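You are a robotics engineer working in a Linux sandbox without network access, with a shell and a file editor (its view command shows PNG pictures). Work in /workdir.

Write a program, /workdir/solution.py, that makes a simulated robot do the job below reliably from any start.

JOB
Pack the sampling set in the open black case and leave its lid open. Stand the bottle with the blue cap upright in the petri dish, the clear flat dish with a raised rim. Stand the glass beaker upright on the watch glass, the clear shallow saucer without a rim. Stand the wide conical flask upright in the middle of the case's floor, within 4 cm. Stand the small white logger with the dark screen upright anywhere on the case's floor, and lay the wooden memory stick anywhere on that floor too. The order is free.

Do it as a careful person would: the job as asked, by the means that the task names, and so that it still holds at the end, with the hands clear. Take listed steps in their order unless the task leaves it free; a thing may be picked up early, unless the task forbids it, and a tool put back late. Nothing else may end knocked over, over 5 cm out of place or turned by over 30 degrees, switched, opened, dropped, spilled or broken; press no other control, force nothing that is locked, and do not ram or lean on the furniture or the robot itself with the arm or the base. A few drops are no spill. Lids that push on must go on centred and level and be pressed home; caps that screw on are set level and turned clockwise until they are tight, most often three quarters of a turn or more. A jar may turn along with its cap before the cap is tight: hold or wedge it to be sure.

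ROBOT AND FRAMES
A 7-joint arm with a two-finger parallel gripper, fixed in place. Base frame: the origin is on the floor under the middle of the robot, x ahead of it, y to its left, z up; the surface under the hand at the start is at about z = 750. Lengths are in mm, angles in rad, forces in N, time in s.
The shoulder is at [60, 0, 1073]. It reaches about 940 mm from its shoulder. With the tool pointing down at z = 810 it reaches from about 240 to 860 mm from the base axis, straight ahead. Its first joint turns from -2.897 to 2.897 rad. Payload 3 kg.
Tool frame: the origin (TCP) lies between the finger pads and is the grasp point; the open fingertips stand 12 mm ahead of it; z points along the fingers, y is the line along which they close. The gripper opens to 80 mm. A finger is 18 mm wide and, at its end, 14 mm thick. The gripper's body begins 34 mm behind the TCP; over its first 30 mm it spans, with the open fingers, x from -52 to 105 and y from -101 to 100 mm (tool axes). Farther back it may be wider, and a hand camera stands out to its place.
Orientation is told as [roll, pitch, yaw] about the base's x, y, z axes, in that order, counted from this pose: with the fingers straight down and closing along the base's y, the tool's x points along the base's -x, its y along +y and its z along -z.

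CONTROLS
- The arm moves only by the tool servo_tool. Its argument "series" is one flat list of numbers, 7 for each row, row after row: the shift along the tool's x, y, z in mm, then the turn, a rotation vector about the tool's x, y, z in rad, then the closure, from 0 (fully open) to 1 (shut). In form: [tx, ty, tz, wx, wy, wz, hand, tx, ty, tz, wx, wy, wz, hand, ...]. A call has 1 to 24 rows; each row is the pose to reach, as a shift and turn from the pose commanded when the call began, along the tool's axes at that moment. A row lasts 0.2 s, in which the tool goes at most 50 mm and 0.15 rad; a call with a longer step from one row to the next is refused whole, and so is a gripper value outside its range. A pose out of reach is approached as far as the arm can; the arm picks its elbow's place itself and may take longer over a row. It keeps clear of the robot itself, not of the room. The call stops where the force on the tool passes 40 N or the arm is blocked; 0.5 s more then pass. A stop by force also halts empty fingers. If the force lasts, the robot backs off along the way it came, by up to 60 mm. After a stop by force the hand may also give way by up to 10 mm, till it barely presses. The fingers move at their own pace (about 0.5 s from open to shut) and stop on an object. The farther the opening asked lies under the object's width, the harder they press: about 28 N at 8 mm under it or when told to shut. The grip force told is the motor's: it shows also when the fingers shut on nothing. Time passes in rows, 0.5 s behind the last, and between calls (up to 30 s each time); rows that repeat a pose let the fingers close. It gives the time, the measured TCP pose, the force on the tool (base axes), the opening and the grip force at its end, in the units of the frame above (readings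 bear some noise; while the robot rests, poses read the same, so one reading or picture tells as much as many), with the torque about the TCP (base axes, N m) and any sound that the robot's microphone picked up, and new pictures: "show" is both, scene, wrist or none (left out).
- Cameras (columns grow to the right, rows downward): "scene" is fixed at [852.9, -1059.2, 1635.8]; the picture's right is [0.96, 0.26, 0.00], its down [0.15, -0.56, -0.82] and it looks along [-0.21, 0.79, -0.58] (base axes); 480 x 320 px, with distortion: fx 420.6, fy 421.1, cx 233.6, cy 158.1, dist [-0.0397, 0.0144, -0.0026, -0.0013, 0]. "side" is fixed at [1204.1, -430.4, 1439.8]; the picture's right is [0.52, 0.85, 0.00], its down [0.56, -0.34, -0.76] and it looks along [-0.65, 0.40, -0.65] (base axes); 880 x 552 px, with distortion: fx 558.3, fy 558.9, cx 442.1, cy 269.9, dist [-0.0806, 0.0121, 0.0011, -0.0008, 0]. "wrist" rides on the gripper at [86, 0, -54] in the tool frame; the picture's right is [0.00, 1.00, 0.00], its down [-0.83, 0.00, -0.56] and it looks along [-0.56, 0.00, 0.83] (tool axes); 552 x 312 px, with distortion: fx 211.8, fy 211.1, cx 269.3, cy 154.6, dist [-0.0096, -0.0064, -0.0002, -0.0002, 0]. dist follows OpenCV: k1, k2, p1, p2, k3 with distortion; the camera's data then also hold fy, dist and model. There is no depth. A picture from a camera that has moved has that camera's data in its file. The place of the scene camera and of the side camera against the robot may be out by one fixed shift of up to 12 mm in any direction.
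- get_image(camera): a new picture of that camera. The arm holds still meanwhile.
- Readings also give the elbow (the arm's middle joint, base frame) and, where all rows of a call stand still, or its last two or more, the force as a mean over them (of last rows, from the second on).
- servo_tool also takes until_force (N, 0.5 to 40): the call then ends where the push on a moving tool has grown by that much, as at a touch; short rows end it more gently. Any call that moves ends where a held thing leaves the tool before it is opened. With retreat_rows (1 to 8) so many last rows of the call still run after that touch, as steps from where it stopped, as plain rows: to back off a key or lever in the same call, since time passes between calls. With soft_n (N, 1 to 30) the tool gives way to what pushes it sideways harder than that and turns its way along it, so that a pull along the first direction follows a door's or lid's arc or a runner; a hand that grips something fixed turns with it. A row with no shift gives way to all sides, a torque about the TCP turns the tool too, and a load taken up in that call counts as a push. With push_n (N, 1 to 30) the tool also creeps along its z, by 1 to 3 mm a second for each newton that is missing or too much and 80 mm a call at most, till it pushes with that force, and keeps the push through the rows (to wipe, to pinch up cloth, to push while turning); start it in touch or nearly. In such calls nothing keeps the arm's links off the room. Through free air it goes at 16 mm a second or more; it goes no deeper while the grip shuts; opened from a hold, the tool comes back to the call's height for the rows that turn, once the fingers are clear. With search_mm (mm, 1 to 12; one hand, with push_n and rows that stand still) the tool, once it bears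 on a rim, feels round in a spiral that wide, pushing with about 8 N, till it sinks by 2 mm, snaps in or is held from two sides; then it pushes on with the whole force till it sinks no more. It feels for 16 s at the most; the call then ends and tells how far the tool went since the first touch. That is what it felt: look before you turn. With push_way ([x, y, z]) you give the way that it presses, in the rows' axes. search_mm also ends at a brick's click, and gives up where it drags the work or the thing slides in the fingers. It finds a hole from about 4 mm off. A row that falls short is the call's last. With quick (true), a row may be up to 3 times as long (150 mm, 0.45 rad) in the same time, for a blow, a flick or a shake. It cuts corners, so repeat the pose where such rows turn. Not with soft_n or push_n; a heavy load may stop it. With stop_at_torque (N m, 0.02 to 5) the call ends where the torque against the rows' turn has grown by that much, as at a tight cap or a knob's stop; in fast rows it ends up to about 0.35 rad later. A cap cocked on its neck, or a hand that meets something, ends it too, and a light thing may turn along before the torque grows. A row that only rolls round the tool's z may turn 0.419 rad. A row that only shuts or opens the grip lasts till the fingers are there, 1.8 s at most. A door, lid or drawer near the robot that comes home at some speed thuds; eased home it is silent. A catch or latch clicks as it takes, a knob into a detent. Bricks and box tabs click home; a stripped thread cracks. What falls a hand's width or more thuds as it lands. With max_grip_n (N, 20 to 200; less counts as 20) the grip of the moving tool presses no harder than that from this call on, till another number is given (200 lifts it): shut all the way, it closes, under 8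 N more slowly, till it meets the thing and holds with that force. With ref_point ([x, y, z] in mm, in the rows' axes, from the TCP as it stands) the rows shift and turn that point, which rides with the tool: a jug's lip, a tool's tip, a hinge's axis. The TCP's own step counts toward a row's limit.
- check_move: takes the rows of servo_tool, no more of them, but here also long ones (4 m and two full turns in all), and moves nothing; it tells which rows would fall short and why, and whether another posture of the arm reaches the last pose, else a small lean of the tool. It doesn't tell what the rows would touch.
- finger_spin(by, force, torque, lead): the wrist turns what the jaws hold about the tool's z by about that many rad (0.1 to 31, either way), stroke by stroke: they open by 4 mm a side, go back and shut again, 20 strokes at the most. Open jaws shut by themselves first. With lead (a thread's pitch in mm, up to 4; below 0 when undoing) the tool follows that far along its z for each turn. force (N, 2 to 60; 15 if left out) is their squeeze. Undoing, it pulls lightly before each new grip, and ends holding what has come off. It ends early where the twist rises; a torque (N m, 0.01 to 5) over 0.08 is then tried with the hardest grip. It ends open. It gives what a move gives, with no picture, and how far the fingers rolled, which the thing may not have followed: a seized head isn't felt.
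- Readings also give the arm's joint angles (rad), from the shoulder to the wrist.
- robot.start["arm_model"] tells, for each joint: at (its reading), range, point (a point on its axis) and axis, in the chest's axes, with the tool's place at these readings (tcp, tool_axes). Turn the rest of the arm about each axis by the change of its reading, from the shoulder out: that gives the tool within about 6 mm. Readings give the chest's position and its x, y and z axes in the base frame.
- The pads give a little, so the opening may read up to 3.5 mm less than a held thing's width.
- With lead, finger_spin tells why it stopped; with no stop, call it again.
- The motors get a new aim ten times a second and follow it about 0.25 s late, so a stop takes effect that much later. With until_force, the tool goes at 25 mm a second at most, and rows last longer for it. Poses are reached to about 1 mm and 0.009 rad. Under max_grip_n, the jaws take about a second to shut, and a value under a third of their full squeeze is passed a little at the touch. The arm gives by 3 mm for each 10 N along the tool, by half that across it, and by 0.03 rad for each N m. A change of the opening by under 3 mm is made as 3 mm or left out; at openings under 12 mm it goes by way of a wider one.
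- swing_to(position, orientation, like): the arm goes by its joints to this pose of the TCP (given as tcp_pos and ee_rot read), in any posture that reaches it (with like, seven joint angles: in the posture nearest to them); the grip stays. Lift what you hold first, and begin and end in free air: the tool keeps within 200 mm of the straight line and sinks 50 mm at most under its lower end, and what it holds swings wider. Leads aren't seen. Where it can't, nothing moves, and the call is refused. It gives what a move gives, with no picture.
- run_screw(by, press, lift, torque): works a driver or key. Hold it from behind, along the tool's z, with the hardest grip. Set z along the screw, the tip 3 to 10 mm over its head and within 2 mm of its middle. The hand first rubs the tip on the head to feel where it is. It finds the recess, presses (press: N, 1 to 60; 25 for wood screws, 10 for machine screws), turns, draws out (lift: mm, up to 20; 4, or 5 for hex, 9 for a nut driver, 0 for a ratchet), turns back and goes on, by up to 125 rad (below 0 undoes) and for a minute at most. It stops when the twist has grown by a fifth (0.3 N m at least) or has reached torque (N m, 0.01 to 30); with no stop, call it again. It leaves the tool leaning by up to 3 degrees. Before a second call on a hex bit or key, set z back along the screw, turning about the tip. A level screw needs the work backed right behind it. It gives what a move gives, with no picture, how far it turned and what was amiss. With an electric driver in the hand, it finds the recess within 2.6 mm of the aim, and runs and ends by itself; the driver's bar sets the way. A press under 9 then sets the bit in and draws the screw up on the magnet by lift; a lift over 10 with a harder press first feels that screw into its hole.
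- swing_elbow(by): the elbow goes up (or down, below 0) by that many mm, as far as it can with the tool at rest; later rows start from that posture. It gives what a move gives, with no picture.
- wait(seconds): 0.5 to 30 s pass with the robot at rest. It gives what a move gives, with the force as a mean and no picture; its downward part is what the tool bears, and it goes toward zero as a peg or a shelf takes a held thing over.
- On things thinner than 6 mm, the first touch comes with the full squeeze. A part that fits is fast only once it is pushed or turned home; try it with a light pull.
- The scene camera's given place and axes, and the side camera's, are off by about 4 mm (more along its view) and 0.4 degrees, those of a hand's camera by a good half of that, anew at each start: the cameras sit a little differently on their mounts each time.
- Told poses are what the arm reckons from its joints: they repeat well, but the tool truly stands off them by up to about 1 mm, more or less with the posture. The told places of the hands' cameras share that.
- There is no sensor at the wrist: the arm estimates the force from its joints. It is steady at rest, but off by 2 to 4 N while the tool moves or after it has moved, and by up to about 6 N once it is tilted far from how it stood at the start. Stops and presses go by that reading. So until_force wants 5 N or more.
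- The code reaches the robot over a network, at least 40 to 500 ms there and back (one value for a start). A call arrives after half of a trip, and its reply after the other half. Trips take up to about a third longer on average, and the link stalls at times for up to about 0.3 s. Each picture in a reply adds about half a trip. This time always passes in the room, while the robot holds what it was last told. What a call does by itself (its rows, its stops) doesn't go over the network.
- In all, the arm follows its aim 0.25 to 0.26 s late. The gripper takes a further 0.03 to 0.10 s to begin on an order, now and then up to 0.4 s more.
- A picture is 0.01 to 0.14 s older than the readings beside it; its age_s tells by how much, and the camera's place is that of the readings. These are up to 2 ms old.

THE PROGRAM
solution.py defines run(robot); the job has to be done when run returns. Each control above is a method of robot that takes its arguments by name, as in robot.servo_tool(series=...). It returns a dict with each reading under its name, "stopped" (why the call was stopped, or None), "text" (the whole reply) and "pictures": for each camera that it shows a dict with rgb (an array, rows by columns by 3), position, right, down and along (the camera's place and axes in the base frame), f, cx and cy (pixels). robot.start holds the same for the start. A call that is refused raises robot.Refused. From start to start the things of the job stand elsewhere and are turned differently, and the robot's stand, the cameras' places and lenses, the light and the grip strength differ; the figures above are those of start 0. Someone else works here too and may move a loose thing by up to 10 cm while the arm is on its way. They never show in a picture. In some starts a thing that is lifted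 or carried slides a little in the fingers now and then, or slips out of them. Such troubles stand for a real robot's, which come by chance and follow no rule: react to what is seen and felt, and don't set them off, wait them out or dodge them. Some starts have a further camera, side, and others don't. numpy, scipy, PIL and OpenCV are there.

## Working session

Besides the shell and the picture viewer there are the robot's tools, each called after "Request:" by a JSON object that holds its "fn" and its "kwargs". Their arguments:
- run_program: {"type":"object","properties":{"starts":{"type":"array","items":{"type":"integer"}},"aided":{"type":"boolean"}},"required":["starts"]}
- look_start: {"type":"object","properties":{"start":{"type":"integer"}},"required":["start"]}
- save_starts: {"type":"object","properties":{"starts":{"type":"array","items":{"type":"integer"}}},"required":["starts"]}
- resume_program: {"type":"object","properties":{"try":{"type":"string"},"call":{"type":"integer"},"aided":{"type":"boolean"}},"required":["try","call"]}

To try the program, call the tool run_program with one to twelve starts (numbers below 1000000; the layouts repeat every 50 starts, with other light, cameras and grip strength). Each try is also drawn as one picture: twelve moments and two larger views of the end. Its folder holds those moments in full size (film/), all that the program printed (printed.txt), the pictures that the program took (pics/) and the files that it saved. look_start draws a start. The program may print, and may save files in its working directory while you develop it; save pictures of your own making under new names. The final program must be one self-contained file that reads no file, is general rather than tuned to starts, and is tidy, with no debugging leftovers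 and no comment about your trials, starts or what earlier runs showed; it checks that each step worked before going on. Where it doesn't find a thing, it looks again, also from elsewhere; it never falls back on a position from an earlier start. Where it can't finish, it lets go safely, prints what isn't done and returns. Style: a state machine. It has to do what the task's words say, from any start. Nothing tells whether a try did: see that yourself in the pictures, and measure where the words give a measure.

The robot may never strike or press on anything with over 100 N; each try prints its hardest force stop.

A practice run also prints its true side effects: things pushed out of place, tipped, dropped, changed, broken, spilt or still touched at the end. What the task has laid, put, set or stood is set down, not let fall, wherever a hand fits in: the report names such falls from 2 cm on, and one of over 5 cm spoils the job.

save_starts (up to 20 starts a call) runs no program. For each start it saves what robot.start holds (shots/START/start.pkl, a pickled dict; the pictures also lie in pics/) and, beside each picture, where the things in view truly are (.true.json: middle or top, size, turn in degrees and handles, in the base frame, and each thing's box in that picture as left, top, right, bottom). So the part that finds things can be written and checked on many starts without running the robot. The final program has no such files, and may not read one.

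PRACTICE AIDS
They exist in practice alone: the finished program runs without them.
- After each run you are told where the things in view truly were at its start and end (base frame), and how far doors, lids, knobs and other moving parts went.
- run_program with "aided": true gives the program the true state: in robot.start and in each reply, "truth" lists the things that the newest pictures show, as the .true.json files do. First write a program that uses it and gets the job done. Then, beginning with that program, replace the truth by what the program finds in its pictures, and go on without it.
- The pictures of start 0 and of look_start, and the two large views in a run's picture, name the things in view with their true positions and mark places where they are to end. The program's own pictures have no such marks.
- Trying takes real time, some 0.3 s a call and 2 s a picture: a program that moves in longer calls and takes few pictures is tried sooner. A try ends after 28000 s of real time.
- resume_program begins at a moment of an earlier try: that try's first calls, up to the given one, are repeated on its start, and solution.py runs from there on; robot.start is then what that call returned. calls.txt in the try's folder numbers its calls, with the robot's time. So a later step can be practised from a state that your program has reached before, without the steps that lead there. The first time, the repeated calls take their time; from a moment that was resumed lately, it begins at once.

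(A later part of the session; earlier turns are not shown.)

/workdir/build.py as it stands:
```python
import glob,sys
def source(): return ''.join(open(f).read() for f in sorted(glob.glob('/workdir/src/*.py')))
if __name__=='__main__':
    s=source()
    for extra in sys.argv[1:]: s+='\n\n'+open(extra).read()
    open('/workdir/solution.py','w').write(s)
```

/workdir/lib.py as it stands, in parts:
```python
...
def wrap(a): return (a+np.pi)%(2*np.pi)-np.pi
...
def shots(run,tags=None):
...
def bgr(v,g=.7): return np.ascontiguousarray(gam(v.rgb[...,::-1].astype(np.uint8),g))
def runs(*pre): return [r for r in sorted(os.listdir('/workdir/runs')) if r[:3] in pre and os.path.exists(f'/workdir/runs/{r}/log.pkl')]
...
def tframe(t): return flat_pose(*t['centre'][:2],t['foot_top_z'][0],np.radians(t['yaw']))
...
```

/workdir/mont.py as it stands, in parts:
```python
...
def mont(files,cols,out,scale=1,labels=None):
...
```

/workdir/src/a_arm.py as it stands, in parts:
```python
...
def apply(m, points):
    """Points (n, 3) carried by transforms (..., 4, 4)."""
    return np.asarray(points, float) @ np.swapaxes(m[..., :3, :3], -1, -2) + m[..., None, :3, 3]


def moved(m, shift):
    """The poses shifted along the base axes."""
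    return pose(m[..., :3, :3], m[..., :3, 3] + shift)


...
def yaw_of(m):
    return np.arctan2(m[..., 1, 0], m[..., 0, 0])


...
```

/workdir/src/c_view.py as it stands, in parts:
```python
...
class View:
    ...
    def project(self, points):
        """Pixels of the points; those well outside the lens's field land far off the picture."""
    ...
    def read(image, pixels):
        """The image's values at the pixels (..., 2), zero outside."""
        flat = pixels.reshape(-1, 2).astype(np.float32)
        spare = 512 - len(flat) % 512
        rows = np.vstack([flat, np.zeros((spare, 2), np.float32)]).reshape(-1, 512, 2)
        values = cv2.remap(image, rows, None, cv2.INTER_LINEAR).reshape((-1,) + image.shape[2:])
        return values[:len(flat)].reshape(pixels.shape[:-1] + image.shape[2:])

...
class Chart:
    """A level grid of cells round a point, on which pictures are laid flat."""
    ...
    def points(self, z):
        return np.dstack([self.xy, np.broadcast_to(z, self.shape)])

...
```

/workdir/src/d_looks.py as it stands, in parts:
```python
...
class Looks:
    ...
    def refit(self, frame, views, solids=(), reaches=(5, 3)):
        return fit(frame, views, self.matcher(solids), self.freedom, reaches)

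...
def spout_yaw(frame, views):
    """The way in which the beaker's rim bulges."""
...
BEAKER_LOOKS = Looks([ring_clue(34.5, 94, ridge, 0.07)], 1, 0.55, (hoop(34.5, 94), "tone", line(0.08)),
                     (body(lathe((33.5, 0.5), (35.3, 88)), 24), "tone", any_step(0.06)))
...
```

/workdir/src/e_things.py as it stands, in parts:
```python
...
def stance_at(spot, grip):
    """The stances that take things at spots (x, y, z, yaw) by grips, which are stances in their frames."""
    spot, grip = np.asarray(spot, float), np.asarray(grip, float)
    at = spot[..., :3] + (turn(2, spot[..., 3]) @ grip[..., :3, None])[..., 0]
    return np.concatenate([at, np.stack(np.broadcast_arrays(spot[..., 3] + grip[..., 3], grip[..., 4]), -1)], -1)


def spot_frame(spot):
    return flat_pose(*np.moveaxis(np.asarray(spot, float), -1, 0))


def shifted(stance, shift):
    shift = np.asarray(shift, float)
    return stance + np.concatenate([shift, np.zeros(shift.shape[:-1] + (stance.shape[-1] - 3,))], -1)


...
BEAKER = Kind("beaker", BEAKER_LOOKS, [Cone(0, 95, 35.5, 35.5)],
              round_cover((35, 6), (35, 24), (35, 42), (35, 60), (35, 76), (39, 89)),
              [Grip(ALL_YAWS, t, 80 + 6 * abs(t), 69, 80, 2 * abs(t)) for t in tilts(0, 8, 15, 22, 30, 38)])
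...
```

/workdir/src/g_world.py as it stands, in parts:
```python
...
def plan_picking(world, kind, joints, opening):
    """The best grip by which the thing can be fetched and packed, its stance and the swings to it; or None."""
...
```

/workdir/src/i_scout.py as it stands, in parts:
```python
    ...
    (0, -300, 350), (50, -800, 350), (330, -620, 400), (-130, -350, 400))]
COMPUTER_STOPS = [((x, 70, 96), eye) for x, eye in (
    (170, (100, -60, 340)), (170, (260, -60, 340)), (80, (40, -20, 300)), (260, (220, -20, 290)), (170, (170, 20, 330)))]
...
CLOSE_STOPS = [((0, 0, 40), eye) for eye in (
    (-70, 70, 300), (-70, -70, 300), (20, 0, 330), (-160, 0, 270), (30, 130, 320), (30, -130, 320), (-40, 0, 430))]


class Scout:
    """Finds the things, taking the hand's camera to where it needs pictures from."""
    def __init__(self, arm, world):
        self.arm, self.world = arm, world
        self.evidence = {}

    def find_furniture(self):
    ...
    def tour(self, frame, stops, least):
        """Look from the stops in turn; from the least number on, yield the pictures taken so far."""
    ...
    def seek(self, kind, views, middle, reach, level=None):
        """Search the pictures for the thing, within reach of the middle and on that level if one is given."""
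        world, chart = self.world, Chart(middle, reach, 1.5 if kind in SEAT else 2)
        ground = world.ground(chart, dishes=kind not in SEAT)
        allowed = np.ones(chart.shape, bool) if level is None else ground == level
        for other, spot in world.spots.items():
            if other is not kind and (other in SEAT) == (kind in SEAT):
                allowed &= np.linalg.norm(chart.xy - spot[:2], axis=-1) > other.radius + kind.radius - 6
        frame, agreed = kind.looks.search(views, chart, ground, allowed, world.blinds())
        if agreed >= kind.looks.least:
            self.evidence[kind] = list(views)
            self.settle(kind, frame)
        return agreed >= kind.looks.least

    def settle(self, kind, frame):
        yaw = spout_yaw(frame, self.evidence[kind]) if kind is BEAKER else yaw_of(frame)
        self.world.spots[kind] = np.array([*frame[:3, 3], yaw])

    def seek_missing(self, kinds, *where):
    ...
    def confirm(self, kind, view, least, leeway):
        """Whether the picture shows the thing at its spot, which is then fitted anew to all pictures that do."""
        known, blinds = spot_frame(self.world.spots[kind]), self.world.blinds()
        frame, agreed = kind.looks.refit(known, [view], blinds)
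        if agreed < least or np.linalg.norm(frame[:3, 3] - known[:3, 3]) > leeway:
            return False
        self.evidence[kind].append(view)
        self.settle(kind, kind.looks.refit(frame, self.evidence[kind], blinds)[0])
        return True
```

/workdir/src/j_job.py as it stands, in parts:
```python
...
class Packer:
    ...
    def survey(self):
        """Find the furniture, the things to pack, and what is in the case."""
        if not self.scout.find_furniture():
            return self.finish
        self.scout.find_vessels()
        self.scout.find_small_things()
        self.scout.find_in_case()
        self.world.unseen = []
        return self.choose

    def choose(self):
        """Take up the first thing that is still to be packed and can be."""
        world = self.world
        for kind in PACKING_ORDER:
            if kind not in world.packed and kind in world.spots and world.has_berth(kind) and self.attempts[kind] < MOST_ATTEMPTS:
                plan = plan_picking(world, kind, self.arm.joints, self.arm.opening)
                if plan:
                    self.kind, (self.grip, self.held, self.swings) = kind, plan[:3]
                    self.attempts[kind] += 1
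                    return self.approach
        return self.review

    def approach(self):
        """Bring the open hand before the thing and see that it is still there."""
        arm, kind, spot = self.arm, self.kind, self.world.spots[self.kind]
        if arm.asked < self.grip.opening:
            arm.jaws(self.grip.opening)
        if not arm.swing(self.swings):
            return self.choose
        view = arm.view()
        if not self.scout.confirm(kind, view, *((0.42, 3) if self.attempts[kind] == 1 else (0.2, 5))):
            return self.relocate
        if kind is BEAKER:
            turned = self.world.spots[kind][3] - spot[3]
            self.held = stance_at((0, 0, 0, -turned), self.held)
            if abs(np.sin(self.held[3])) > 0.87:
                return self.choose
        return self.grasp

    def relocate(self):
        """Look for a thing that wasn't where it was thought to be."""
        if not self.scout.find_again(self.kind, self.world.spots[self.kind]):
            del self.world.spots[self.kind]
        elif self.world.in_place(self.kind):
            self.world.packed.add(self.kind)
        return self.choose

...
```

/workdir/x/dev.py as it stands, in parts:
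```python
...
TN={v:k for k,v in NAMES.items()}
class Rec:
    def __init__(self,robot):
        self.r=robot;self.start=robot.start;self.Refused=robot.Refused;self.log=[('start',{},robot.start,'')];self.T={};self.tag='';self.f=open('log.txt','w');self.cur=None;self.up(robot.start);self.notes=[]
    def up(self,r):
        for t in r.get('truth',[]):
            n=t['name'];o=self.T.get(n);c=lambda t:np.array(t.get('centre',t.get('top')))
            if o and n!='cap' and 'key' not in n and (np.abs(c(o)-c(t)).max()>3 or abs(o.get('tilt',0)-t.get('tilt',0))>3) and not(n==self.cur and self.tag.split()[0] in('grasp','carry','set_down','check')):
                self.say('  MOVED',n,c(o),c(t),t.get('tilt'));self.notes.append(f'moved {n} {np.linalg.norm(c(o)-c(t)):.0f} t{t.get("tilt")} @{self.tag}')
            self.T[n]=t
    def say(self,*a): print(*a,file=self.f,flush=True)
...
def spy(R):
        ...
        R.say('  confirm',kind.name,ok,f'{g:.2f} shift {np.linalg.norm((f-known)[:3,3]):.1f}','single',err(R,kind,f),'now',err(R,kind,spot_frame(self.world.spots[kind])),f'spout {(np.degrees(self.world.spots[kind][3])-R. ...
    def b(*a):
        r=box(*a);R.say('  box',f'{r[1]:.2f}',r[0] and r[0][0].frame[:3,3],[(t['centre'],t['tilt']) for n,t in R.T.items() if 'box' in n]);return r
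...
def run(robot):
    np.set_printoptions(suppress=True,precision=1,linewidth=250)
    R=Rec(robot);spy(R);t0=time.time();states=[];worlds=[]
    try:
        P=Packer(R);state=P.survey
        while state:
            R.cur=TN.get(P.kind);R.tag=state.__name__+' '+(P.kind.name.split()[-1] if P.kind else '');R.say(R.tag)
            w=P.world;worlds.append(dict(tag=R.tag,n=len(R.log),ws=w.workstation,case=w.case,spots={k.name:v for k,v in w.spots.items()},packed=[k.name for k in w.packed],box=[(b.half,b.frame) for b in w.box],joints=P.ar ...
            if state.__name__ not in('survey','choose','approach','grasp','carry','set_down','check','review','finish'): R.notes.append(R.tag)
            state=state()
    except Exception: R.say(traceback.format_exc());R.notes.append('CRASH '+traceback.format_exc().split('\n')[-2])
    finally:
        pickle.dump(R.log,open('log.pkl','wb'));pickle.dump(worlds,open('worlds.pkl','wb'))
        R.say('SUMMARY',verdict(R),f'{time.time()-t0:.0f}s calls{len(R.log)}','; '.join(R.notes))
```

```bash
cd /workdir && python - <<'E'
f='x/dev.py';s=open(f).read()
s=s.replace("self.cur=None;self.up(robot.start);self.notes=[]","self.cur=None;self.notes=[];self.up(robot.start)")
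s=s.replace("n=t['name'];o=self.T.get(n);","n=t['name']+(' body' if t['name']=='tool case' and 'top' not in t else '');o=self.T.get(n);").replace("n!='cap' and","'cap' not in n and")
open(f,'w').write(s)
E
grep -v '^    ' runs/008_start108/log.txt | cut -c1-200
```

```text
survey 
  ws [360.6 585.9] -0.0 0.45
  case [598.1 170.4] -90.1 0.53 {'name': 'tool case', 'top': [600.0, 170.0, 754.0], 'size': [270.0, 230.0], 'yaw': -90.0}
  MOVED tool case [600. 170. 754.] [600. 170. 770.] 0
  MOVED tool case [600. 170. 770.] [600. 170. 754.] None
  MOVED tool case [600. 170. 754.] [600. 170. 770.] 0
  MOVED tool case [600. 170. 770.] [600. 170. 754.] None
  search bottle 2 0.71 e[-0.7  1.5] z0 0.5s
  search beaker 2 0.72 e[0.5 0.4] z0 0.6s
  search flask 2 0.67 e[-0.1  1.8] z0 0.9s
  MOVED tool case [600. 170. 754.] [600. 170. 770.] 0
  MOVED tool case [600. 170. 770.] [600. 170. 754.] None
  MOVED tool case [600. 170. 754.] [600. 170. 770.] 0
  MOVED tool case [600. 170. 770.] [600. 170. 754.] None
  MOVED tool case [600. 170. 754.] [600. 170. 770.] 0
  MOVED tool case [600. 170. 770.] [600. 170. 754.] None
  MOVED tool case [600. 170. 754.] [600. 170. 770.] 0
  MOVED tool case [600. 170. 770.] [600. 170. 754.] None
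  MOVED tool case [600. 170. 754.] [600. 170. 770.] 0
  MOVED vial cap [850. 154. 782.] [850. 197. 782.] 0
  MOVED tool case [600. 170. 770.] [600. 170. 754.] None
  MOVED tool case [600. 170. 754.] [600. 170. 770.] 0
  MOVED vial cap [850. 197. 782.] [850. 154. 782.] 0
  MOVED vial cap [850. 154. 782.] [850. 197. 782.] 0
  MOVED tool case [600. 170. 770.] [600. 170. 754.] None
  MOVED tool case [600. 170. 754.] [600. 170. 770.] 0
  MOVED tool case [600. 170. 770.] [600. 170. 754.] None
  MOVED tool case [600. 170. 754.] [600. 170. 770.] 0
  box 0.52 [] [([752.0, 218.0, 792.0], 90), ([764.0, 218.0, 793.0], 90)]
  search watch glass 4 0.85 e[-0.1 -0.8] z0 0.3s
  search petri dish 4 0.56 e[-2.3 -0.6] z0 0.4s
choose 
  plan beaker w69 tilt-15 n2 1s
approach beaker
  MOVED tool case [600. 170. 770.] [600. 170. 754.] None
  MOVED tool case [600. 170. 754.] [600. 170. 770.] 0
  MOVED tool case [600. 170. 770.] [600. 170. 754.] None
  confirm beaker True 0.51 shift 1.7 single e[ 1.8 -0.8] z0 now e[ 1.3 -0.8] z0 spout 150
choose beaker
  plan beaker w69 tilt-15 n1 1s
approach beaker
  confirm beaker True 0.56 shift 0.5 single e[ 1.7 -0.9] z0 now e[ 1.6 -0.8] z0 spout 150
grasp beaker
carry beaker
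  MOVED tool case [600. 170. 754.] [600. 170. 770.] 0
  MOVED tool case [600. 170. 770.] [600. 170. 754.] None
  MOVED tool case [600. 170. 754.] [600. 170. 770.] 0
  MOVED vial cap [850. 197. 782.] [850. 154. 782.] 0
  MOVED vial cap [850. 154. 782.] [850. 197. 782.] 0
  MOVED tool case [600. 170. 770.] [600. 170. 754.] None
  MOVED tool case [600. 170. 754.] [600. 170. 770.] 0
  MOVED vial cap [850. 197. 782.] [850. 154. 782.] 0
  MOVED vial cap [850. 154. 782.] [850. 197. 782.] 0
set_down beaker
  MOVED tool case [600. 170. 770.] [600. 170. 754.] None
  MOVED tool case [600. 170. 754.] [600. 170. 770.] 0
  MOVED vial cap [850. 197. 782.] [850. 154. 782.] 0
  MOVED vial cap [850. 154. 782.] [850. 197. 782.] 0
  MOVED vial cap [850. 197. 782.] [893. 154. 782.] 0
  MOVED tool case [600. 170. 770.] [600. 170. 754.] None
  MOVED tool case [600. 170. 754.] [600. 170. 770.] 0
  MOVED vial cap [893. 154. 782.] [850. 154. 782.] 0
  MOVED vial cap [850. 154. 782.] [850. 197. 782.] 0
  MOVED vial cap [850. 197. 782.] [893. 154. 782.] 0
  MOVED tool case [600. 170. 770.] [600. 170. 754.] None
  MOVED tool case [600. 170. 754.] [600. 170. 770.] 0
  MOVED vial cap [893. 154. 782.] [850. 154. 782.] 0
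  MOVED vial cap [850. 154. 782.] [850. 197. 782.] 0
  MOVED vial cap [850. 197. 782.] [893. 154. 782.] 0
  MOVED tool case [600. 170. 770.] [600. 170. 754.] None
  MOVED tool case [600. 170. 754.] [600. 170. 770.] 0
  MOVED vial cap [893. 154. 782.] [850. 154. 782.] 0
  MOVED vial cap [850. 154. 782.] [850. 197. 782.] 0
  MOVED vial cap [850. 197. 782.] [893. 154. 782.] 0
  MOVED tool case [600. 170. 770.] [600. 170. 754.] None
  MOVED tool case [600. 170. 754.] [600. 170. 770.] 0
  MOVED vial cap [893. 154. 782.] [850. 154. 782.] 0
  MOVED vial cap [850. 154. 782.] [850. 197. 782.] 0
check beaker
  MOVED tool case [600. 170. 770.] [600. 170. 754.] None
  MOVED tool case [600. 170. 754.] [600. 170. 770.] 0
  MOVED vial cap [850. 197. 782.] [850. 154. 782.] 0
  MOVED vial cap [850. 154. 782.] [850. 197. 782.] 0
  confirm beaker True 0.48 shift 1.0 single e[-2.7  1. ] z0 now e[-2.7  1. ] z0 spout 104
choose beaker
  plan bottle w47 tilt-20 n2 1s
approach bottle
  MOVED tool case [600. 170. 770.] [600. 170. 754.] None
  MOVED tool case [600. 170. 754.] [600. 170. 770.] 0
  MOVED vial cap [850. 197. 782.] [850. 154. 782.] 0
  MOVED vial cap [850. 154. 782.] [850. 197. 782.] 0
  MOVED tool case [600. 170. 770.] [600. 170. 754.] None
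  MOVED tool case [600. 170. 754.] [600. 170. 770.] 0
  MOVED tool case [600. 170. 770.] [600. 170. 754.] None
  MOVED tool case [600. 170. 754.] [600. 170. 770.] 0
  confirm bottle True 0.61 shift 1.6 single e[-0.1  0. ] z0 now e[-0.4  0.5] z0 
grasp bottle
  MOVED tool case [600. 170. 770.] [600. 170. 754.] None
  MOVED tool case [600. 170. 754.] [600. 170. 770.] 0
  MOVED tool case [600. 170. 770.] [600. 170. 754.] None
  MOVED tool case [600. 170. 754.] [600. 170. 770.] 0
  MOVED tool case [600. 170. 770.] [600. 170. 754.] None
  MOVED tool case [600. 170. 754.] [600. 170. 770.] 0
  MOVED tool case [600. 170. 770.] [600. 170. 754.] None
  MOVED tool case [600. 170. 754.] [600. 170. 770.] 0
  MOVED tool case [600. 170. 770.] [600. 170. 754.] None
  MOVED tool case [600. 170. 754.] [600. 170. 770.] 0
carry bottle
  MOVED tool case [600. 170. 770.] [600. 170. 754.] None
  MOVED tool case [600. 170. 754.] [600. 170. 770.] 0
  MOVED vial cap [850. 197. 782.] [850. 154. 782.] 0
  MOVED tool case [600. 170. 770.] [600. 170. 754.] None
  MOVED tool case [600. 170. 754.] [600. 170. 770.] 0
  MOVED tool case [600. 170. 770.] [600. 170. 754.] None
  MOVED tool case [600. 170. 754.] [600. 170. 770.] 0
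set_down bottle
  MOVED tool case [600. 170. 770.] [600. 170. 754.] None
  MOVED tool case [600. 170. 754.] [600. 170. 770.] 0
  MOVED tool case [600. 170. 770.] [600. 170. 754.] None
  MOVED tool case [600. 170. 754.] [600. 170. 770.] 0
  MOVED tool case [600. 170. 770.] [600. 170. 754.] None
  MOVED tool case [600. 170. 754.] [600. 170. 770.] 0
  MOVED tool case [600. 170. 770.] [600. 170. 754.] None
  MOVED tool case [600. 170. 754.] [600. 170. 770.] 0
  MOVED tool case [600. 170. 770.] [600. 170. 754.] None
  MOVED tool case [600. 170. 754.] [600. 170. 770.] 0
check bottle
  MOVED tool case [600. 170. 770.] [600. 170. 754.] None
  MOVED tool case [600. 170. 754.] [600. 170. 770.] 0
  confirm bottle True 0.47 shift 1.2 single e[-1.5  1.2] z0 now e[-1.5  1.2] z0 
choose bottle
  plan flask w33 tilt15 n2 1s
approach flask
  MOVED tool case [600. 170. 770.] [600. 170. 754.] None
  MOVED tool case [600. 170. 754.] [600. 170. 770.] 0
  MOVED vial cap [850. 154. 782.] [850. 197. 782.] 0
  MOVED tool case [600. 170. 770.] [600. 170. 754.] None
  MOVED tool case [600. 170. 754.] [600. 170. 770.] 0
  MOVED tool case [600. 170. 770.] [600. 170. 754.] None
  MOVED tool case [600. 170. 754.] [600. 170. 770.] 0
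  confirm flask True 0.59 shift 2.1 single e[-1.2  0.1] z0 now e[-0.4  0.6] z0 
grasp flask
  MOVED tool case [600. 170. 770.] [600. 170. 754.] None
  MOVED tool case [600. 170. 754.] [600. 170. 770.] 0
  MOVED tool case [600. 170. 770.] [600. 170. 754.] None
  MOVED tool case [600. 170. 754.] [600. 170. 770.] 0
  MOVED tool case [600. 170. 770.] [600. 170. 754.] None
  MOVED tool case [600. 170. 754.] [600. 170. 770.] 0
  MOVED tool case [600. 170. 770.] [600. 170. 754.] None
  MOVED tool case [600. 170. 754.] [600. 170. 770.] 0
  MOVED tool case [600. 170. 770.] [600. 170. 754.] None
  MOVED tool case [600. 170. 754.] [600. 170. 770.] 0
carry flask
  MOVED tool case [600. 170. 770.] [600. 170. 754.] None
  MOVED tool case [600. 170. 754.] [600. 170. 770.] 0
  MOVED tool case [600. 170. 770.] [600. 170. 754.] None
  MOVED tool case [600. 170. 754.] [600. 170. 770.] 0
  MOVED vial cap [850. 197. 782.] [850. 154. 782.] 0
  MOVED vial cap [850. 154. 782.] [850. 197. 782.] 0
  MOVED tool case [600. 170. 770.] [600. 170. 754.] None
  MOVED tool case [600. 170. 754.] [600. 170. 770.] 0
  MOVED vial cap [850. 197. 782.] [850. 154. 782.] 0
  MOVED vial cap [850. 154. 782.] [850. 197. 782.] 0
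set_down flask
  MOVED tool case [600. 170. 770.] [600. 170. 754.] None
  MOVED tool case [600. 170. 754.] [600. 170. 770.] 0
  MOVED vial cap [850. 197. 782.] [850. 154. 782.] 0
  MOVED vial cap [850. 154. 782.] [850. 197. 782.] 0
  MOVED tool case [600. 170. 770.] [600. 170. 754.] None
  MOVED tool case [600. 170. 754.] [600. 170. 770.] 0
  MOVED vial cap [850. 197. 782.] [850. 154. 782.] 0
  MOVED vial cap [850. 154. 782.] [850. 197. 782.] 0
  MOVED tool case [600. 170. 770.] [600. 170. 754.] None
  MOVED tool case [600. 170. 754.] [600. 170. 770.] 0
  MOVED vial cap [850. 197. 782.] [850. 154. 782.] 0
  MOVED vial cap [850. 154. 782.] [850. 197. 782.] 0
  MOVED tool case [600. 170. 770.] [600. 170. 754.] None
  MOVED tool case [600. 170. 754.] [600. 170. 770.] 0
  MOVED vial cap [850. 197. 782.] [850. 154. 782.] 0
  MOVED vial cap [850. 154. 782.] [850. 197. 782.] 0
  MOVED tool case [600. 170. 770.] [600. 170. 754.] None
  MOVED tool case [600. 170. 754.] [600. 170. 770.] 0
  MOVED vial cap [850. 197. 782.] [850. 154. 782.] 0
  MOVED vial cap [850. 154. 782.] [850. 197. 782.] 0
check flask
  MOVED tool case [600. 170. 770.] [600. 170. 754.] None
  MOVED tool case [600. 170. 754.] [600. 170. 770.] 0
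  MOVED vial cap [850. 197. 782.] [850. 154. 782.] 0
  MOVED vial cap [850. 154. 782.] [850. 197. 782.] 0
  confirm flask True 0.54 shift 1.0 single e[-1.5  0.6] z0 now e[-1.8  0.6] z0 
choose flask
review flask
  MOVED tool case [600. 170. 770.] [600. 170. 754.] None
  MOVED tool case [600. 170. 754.] [600. 170. 770.] 0
  MOVED vial cap [850. 197. 782.] [850. 154. 782.] 0
  MOVED vial cap [850. 154. 782.] [850. 197. 782.] 0
  MOVED tool case [600. 170. 770.] [600. 170. 754.] None
  MOVED tool case [600. 170. 754.] [600. 170. 770.] 0
  MOVED tool case [600. 170. 770.] [600. 170. 754.] None
  MOVED tool case [600. 170. 754.] [600. 170. 770.] 0
  MOVED tool case [600. 170. 770.] [600. 170. 754.] None
  MOVED tool case [600. 170. 754.] [600. 170. 770.] 0
  MOVED vial cap [850. 197. 782.] [850. 154. 782.] 0
  MOVED vial cap [850. 154. 782.] [850. 197. 782.] 0
  MOVED tool case [600. 170. 770.] [600. 170. 754.] None
  MOVED tool case [600. 170. 754.] [600. 170. 770.] 0
  MOVED vial cap [850. 197. 782.] [850. 154. 782.] 0
  MOVED vial cap [850. 154. 782.] [850. 197. 782.] 0
finish flask
SUMMARY woo!BAD(z846,t0) log!BAD(z846,t0) bea2 bot3 fla8 190s calls70 moved tool case 16 t0 @survey ; moved tool case 16 tNone @survey ; moved tool case 16 t0 @survey ; moved tool case 16 tNone @surve
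```

```bash
cd /workdir && sed -i 's/((x, 70, 96), eye) for x/((x, 70, 110), eye) for x/' src/i_scout.py && python build.py x/dev.py && cat > t11.py <<'E'
from lib import *
ims=[];lab=[]
for run in runs('006','007','008'):
    S=[s for s in shots(run,['beaker pre','approach beaker'])]
    for sh in S[:1]:
        t=sh['truth'].get('lab beaker')
        if not t: continue
        F=tframe(t);F=moved(F,F[:3,0]*1.7);v=sh['view'];F,_=BEAKER_LOOKS.refit(F,[v])
        ch=Chart(F[:2,3],55,.5);P=ch.points(F[2,3]+94);P=apply(F,(P-F[:3,3]).reshape(-1,3)).reshape(P.shape)
        im=v.read(bgr(v,1),v.project(P));ims.append(cv2.normalize(im,None,0,255,cv2.NORM_MINMAX));lab.append(f'{run[-3:]} {np.degrees(wrap(spout_yaw(F,[v])-yaw_of(F)-np.pi)):.0f}')
mont(ims,5,'v/a.png',1,lab)
E
python t11.py
```

```text
(no output)
```

View /workdir/v/a.png

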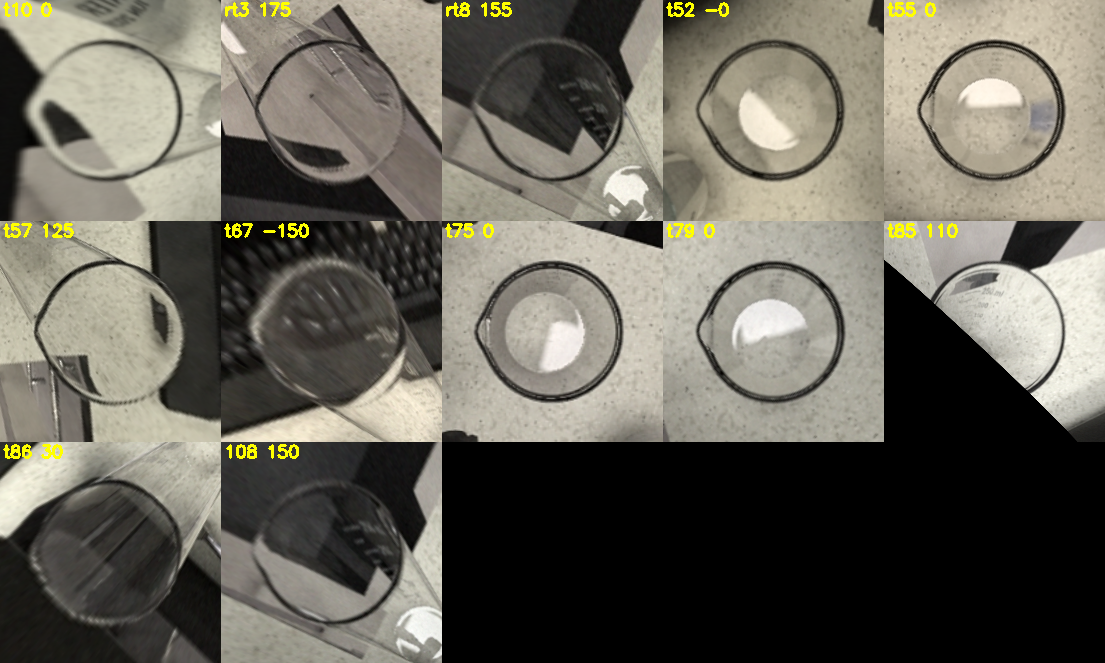

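```bash
cd /workdir && cat > ed.py <<'E'
def sub(f,a,b):
    f='/workdir/'+f;s=open(f).read();assert s.count(a)==1,(f,s.count(a),a[:80]);open(f,'w').write(s.replace(a,b))
E
python - <<'E'
from ed import sub
f='src/i_scout.py'
sub(f,'''            self.evidence[kind] = list(views)
            self.settle(kind, frame)
        return agreed >= kind.looks.least

    def settle(self, kind, frame):
        yaw = spout_yaw(frame, self.evidence[kind]) if kind is BEAKER else yaw_of(frame)
        self.world.spots[kind] = np.array([*frame[:3, 3], yaw])
''','''            self.evidence[kind], world.spots[kind] = list(views), spot_of(frame)
            self.spout_known &= kind is not BEAKER
        return agreed >= kind.looks.least
''')
sub(f,'''        self.settle(kind, kind.looks.refit(frame, self.evidence[kind], blinds)[0])
        return True
''','''        self.world.spots[kind] = spot_of(kind.looks.refit(frame, self.evidence[kind], blinds)[0])
        return True

    def find_spout(self):
        """Look down on the beaker to see how it is turned; false if it is gone."""
        spots = self.world.spots
        views = next(self.tour(spot_frame(spots[BEAKER]), SPOUT_STOPS, 1), [])
        if not all(self.confirm(BEAKER, view, 0.42, 4) for view in views):
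            return False
        spots[BEAKER][3], self.spout_known = spout_yaw(spot_frame(spots[BEAKER]), self.evidence[BEAKER][-2:]), True
        return True
''')
sub(f,'self.evidence = {}\n','self.evidence, self.spout_known = {}, False\n')
sub(f,'''(-40, 0, 430))]
''','''(-40, 0, 430))]
SPOUT_STOPS = [((0, 0, 100), (0, 0, z)) for z in (260, 320, 400)]
''')
sub(f,'self.evidence[BEAKER][-2:]','views or self.evidence[BEAKER]')
sub('src/e_things.py','''def shifted(''','''def spot_of(frame):
    return np.array([*frame[:3, 3], yaw_of(frame)])


def shifted(''')
f='src/j_job.py'
sub(f,'''                plan = plan_picking(world, kind, self.arm.joints, self.arm.opening)
                if plan:
                    self.kind, (self.grip, self.held, self.swings) = kind, plan[:3]
                    self.attempts[kind] += 1
                    return self.approach
        return self.review
''','''                self.kind = kind
                if kind is BEAKER and not self.scout.spout_known:
                    return self.examine
                plan = plan_picking(world, kind, self.arm.joints, self.arm.opening)
                if plan:
                    self.grip, self.held, self.swings = plan[:3]
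                    return self.approach
        return self.review

    def examine(self):
        """Find the beaker's spout, since the open fingers only fit beside it."""
        return self.choose if self.scout.find_spout() else self.relocate
''')
sub(f,'''        arm, kind, spot = self.arm, self.kind, self.world.spots[self.kind]
''','''        arm, kind = self.arm, self.kind
''')
sub(f,'''            return self.choose
        view = arm.view()
        if not self.scout.confirm(kind, view, *((0.42, 3) if self.attempts[kind] == 1 else (0.2, 5))):
            return self.relocate
        if kind is BEAKER:
            turned = self.world.spots[kind][3] - spot[3]
            self.held = stance_at((0, 0, 0, -turned), self.held)
            if abs(np.sin(self.held[3])) > 0.87:
                return self.choose
        return self.grasp
''','''            return self.relocate
        demands = (0.2, 5) if self.attempts[kind] else (0.42, 3)
        return self.grasp if self.scout.confirm(kind, arm.view(), *demands) else self.relocate
''')
sub(f,'''thought to be."""
''','''thought to be."""
        self.attempts[self.kind] += 1
''')
sub('x/dev.py',"'choose','approach'","'choose','examine','approach'")
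sub('x/dev.py',"    def b(*a):","""    fs=Scout.find_spout
    def sp(self):
        r=fs(self);e=(np.degrees(self.world.spots[BEAKER][3])-R.T[TN[BEAKER]]['yaw'])%360-180;R.say('  spout',r,round(e))
        if r and abs(e)>20: R.notes.append(f'spout{e:.0f}')
        return r
    Scout.find_spout=sp
    def b(*a):""")
E
cat > sm.sh <<'E'
#!/bin/bash
# summary lines of a run group
for d in /workdir/runs/$1_*; do echo "$(basename $d | sed 's/_start/ /') $(grep SUMMARY $d/log.txt | cut -c9-${2:-330})"; done
E
chmod +x sm.sh; python build.py x/dev.py; python -c "import solution"
```

```text
(no output)
```

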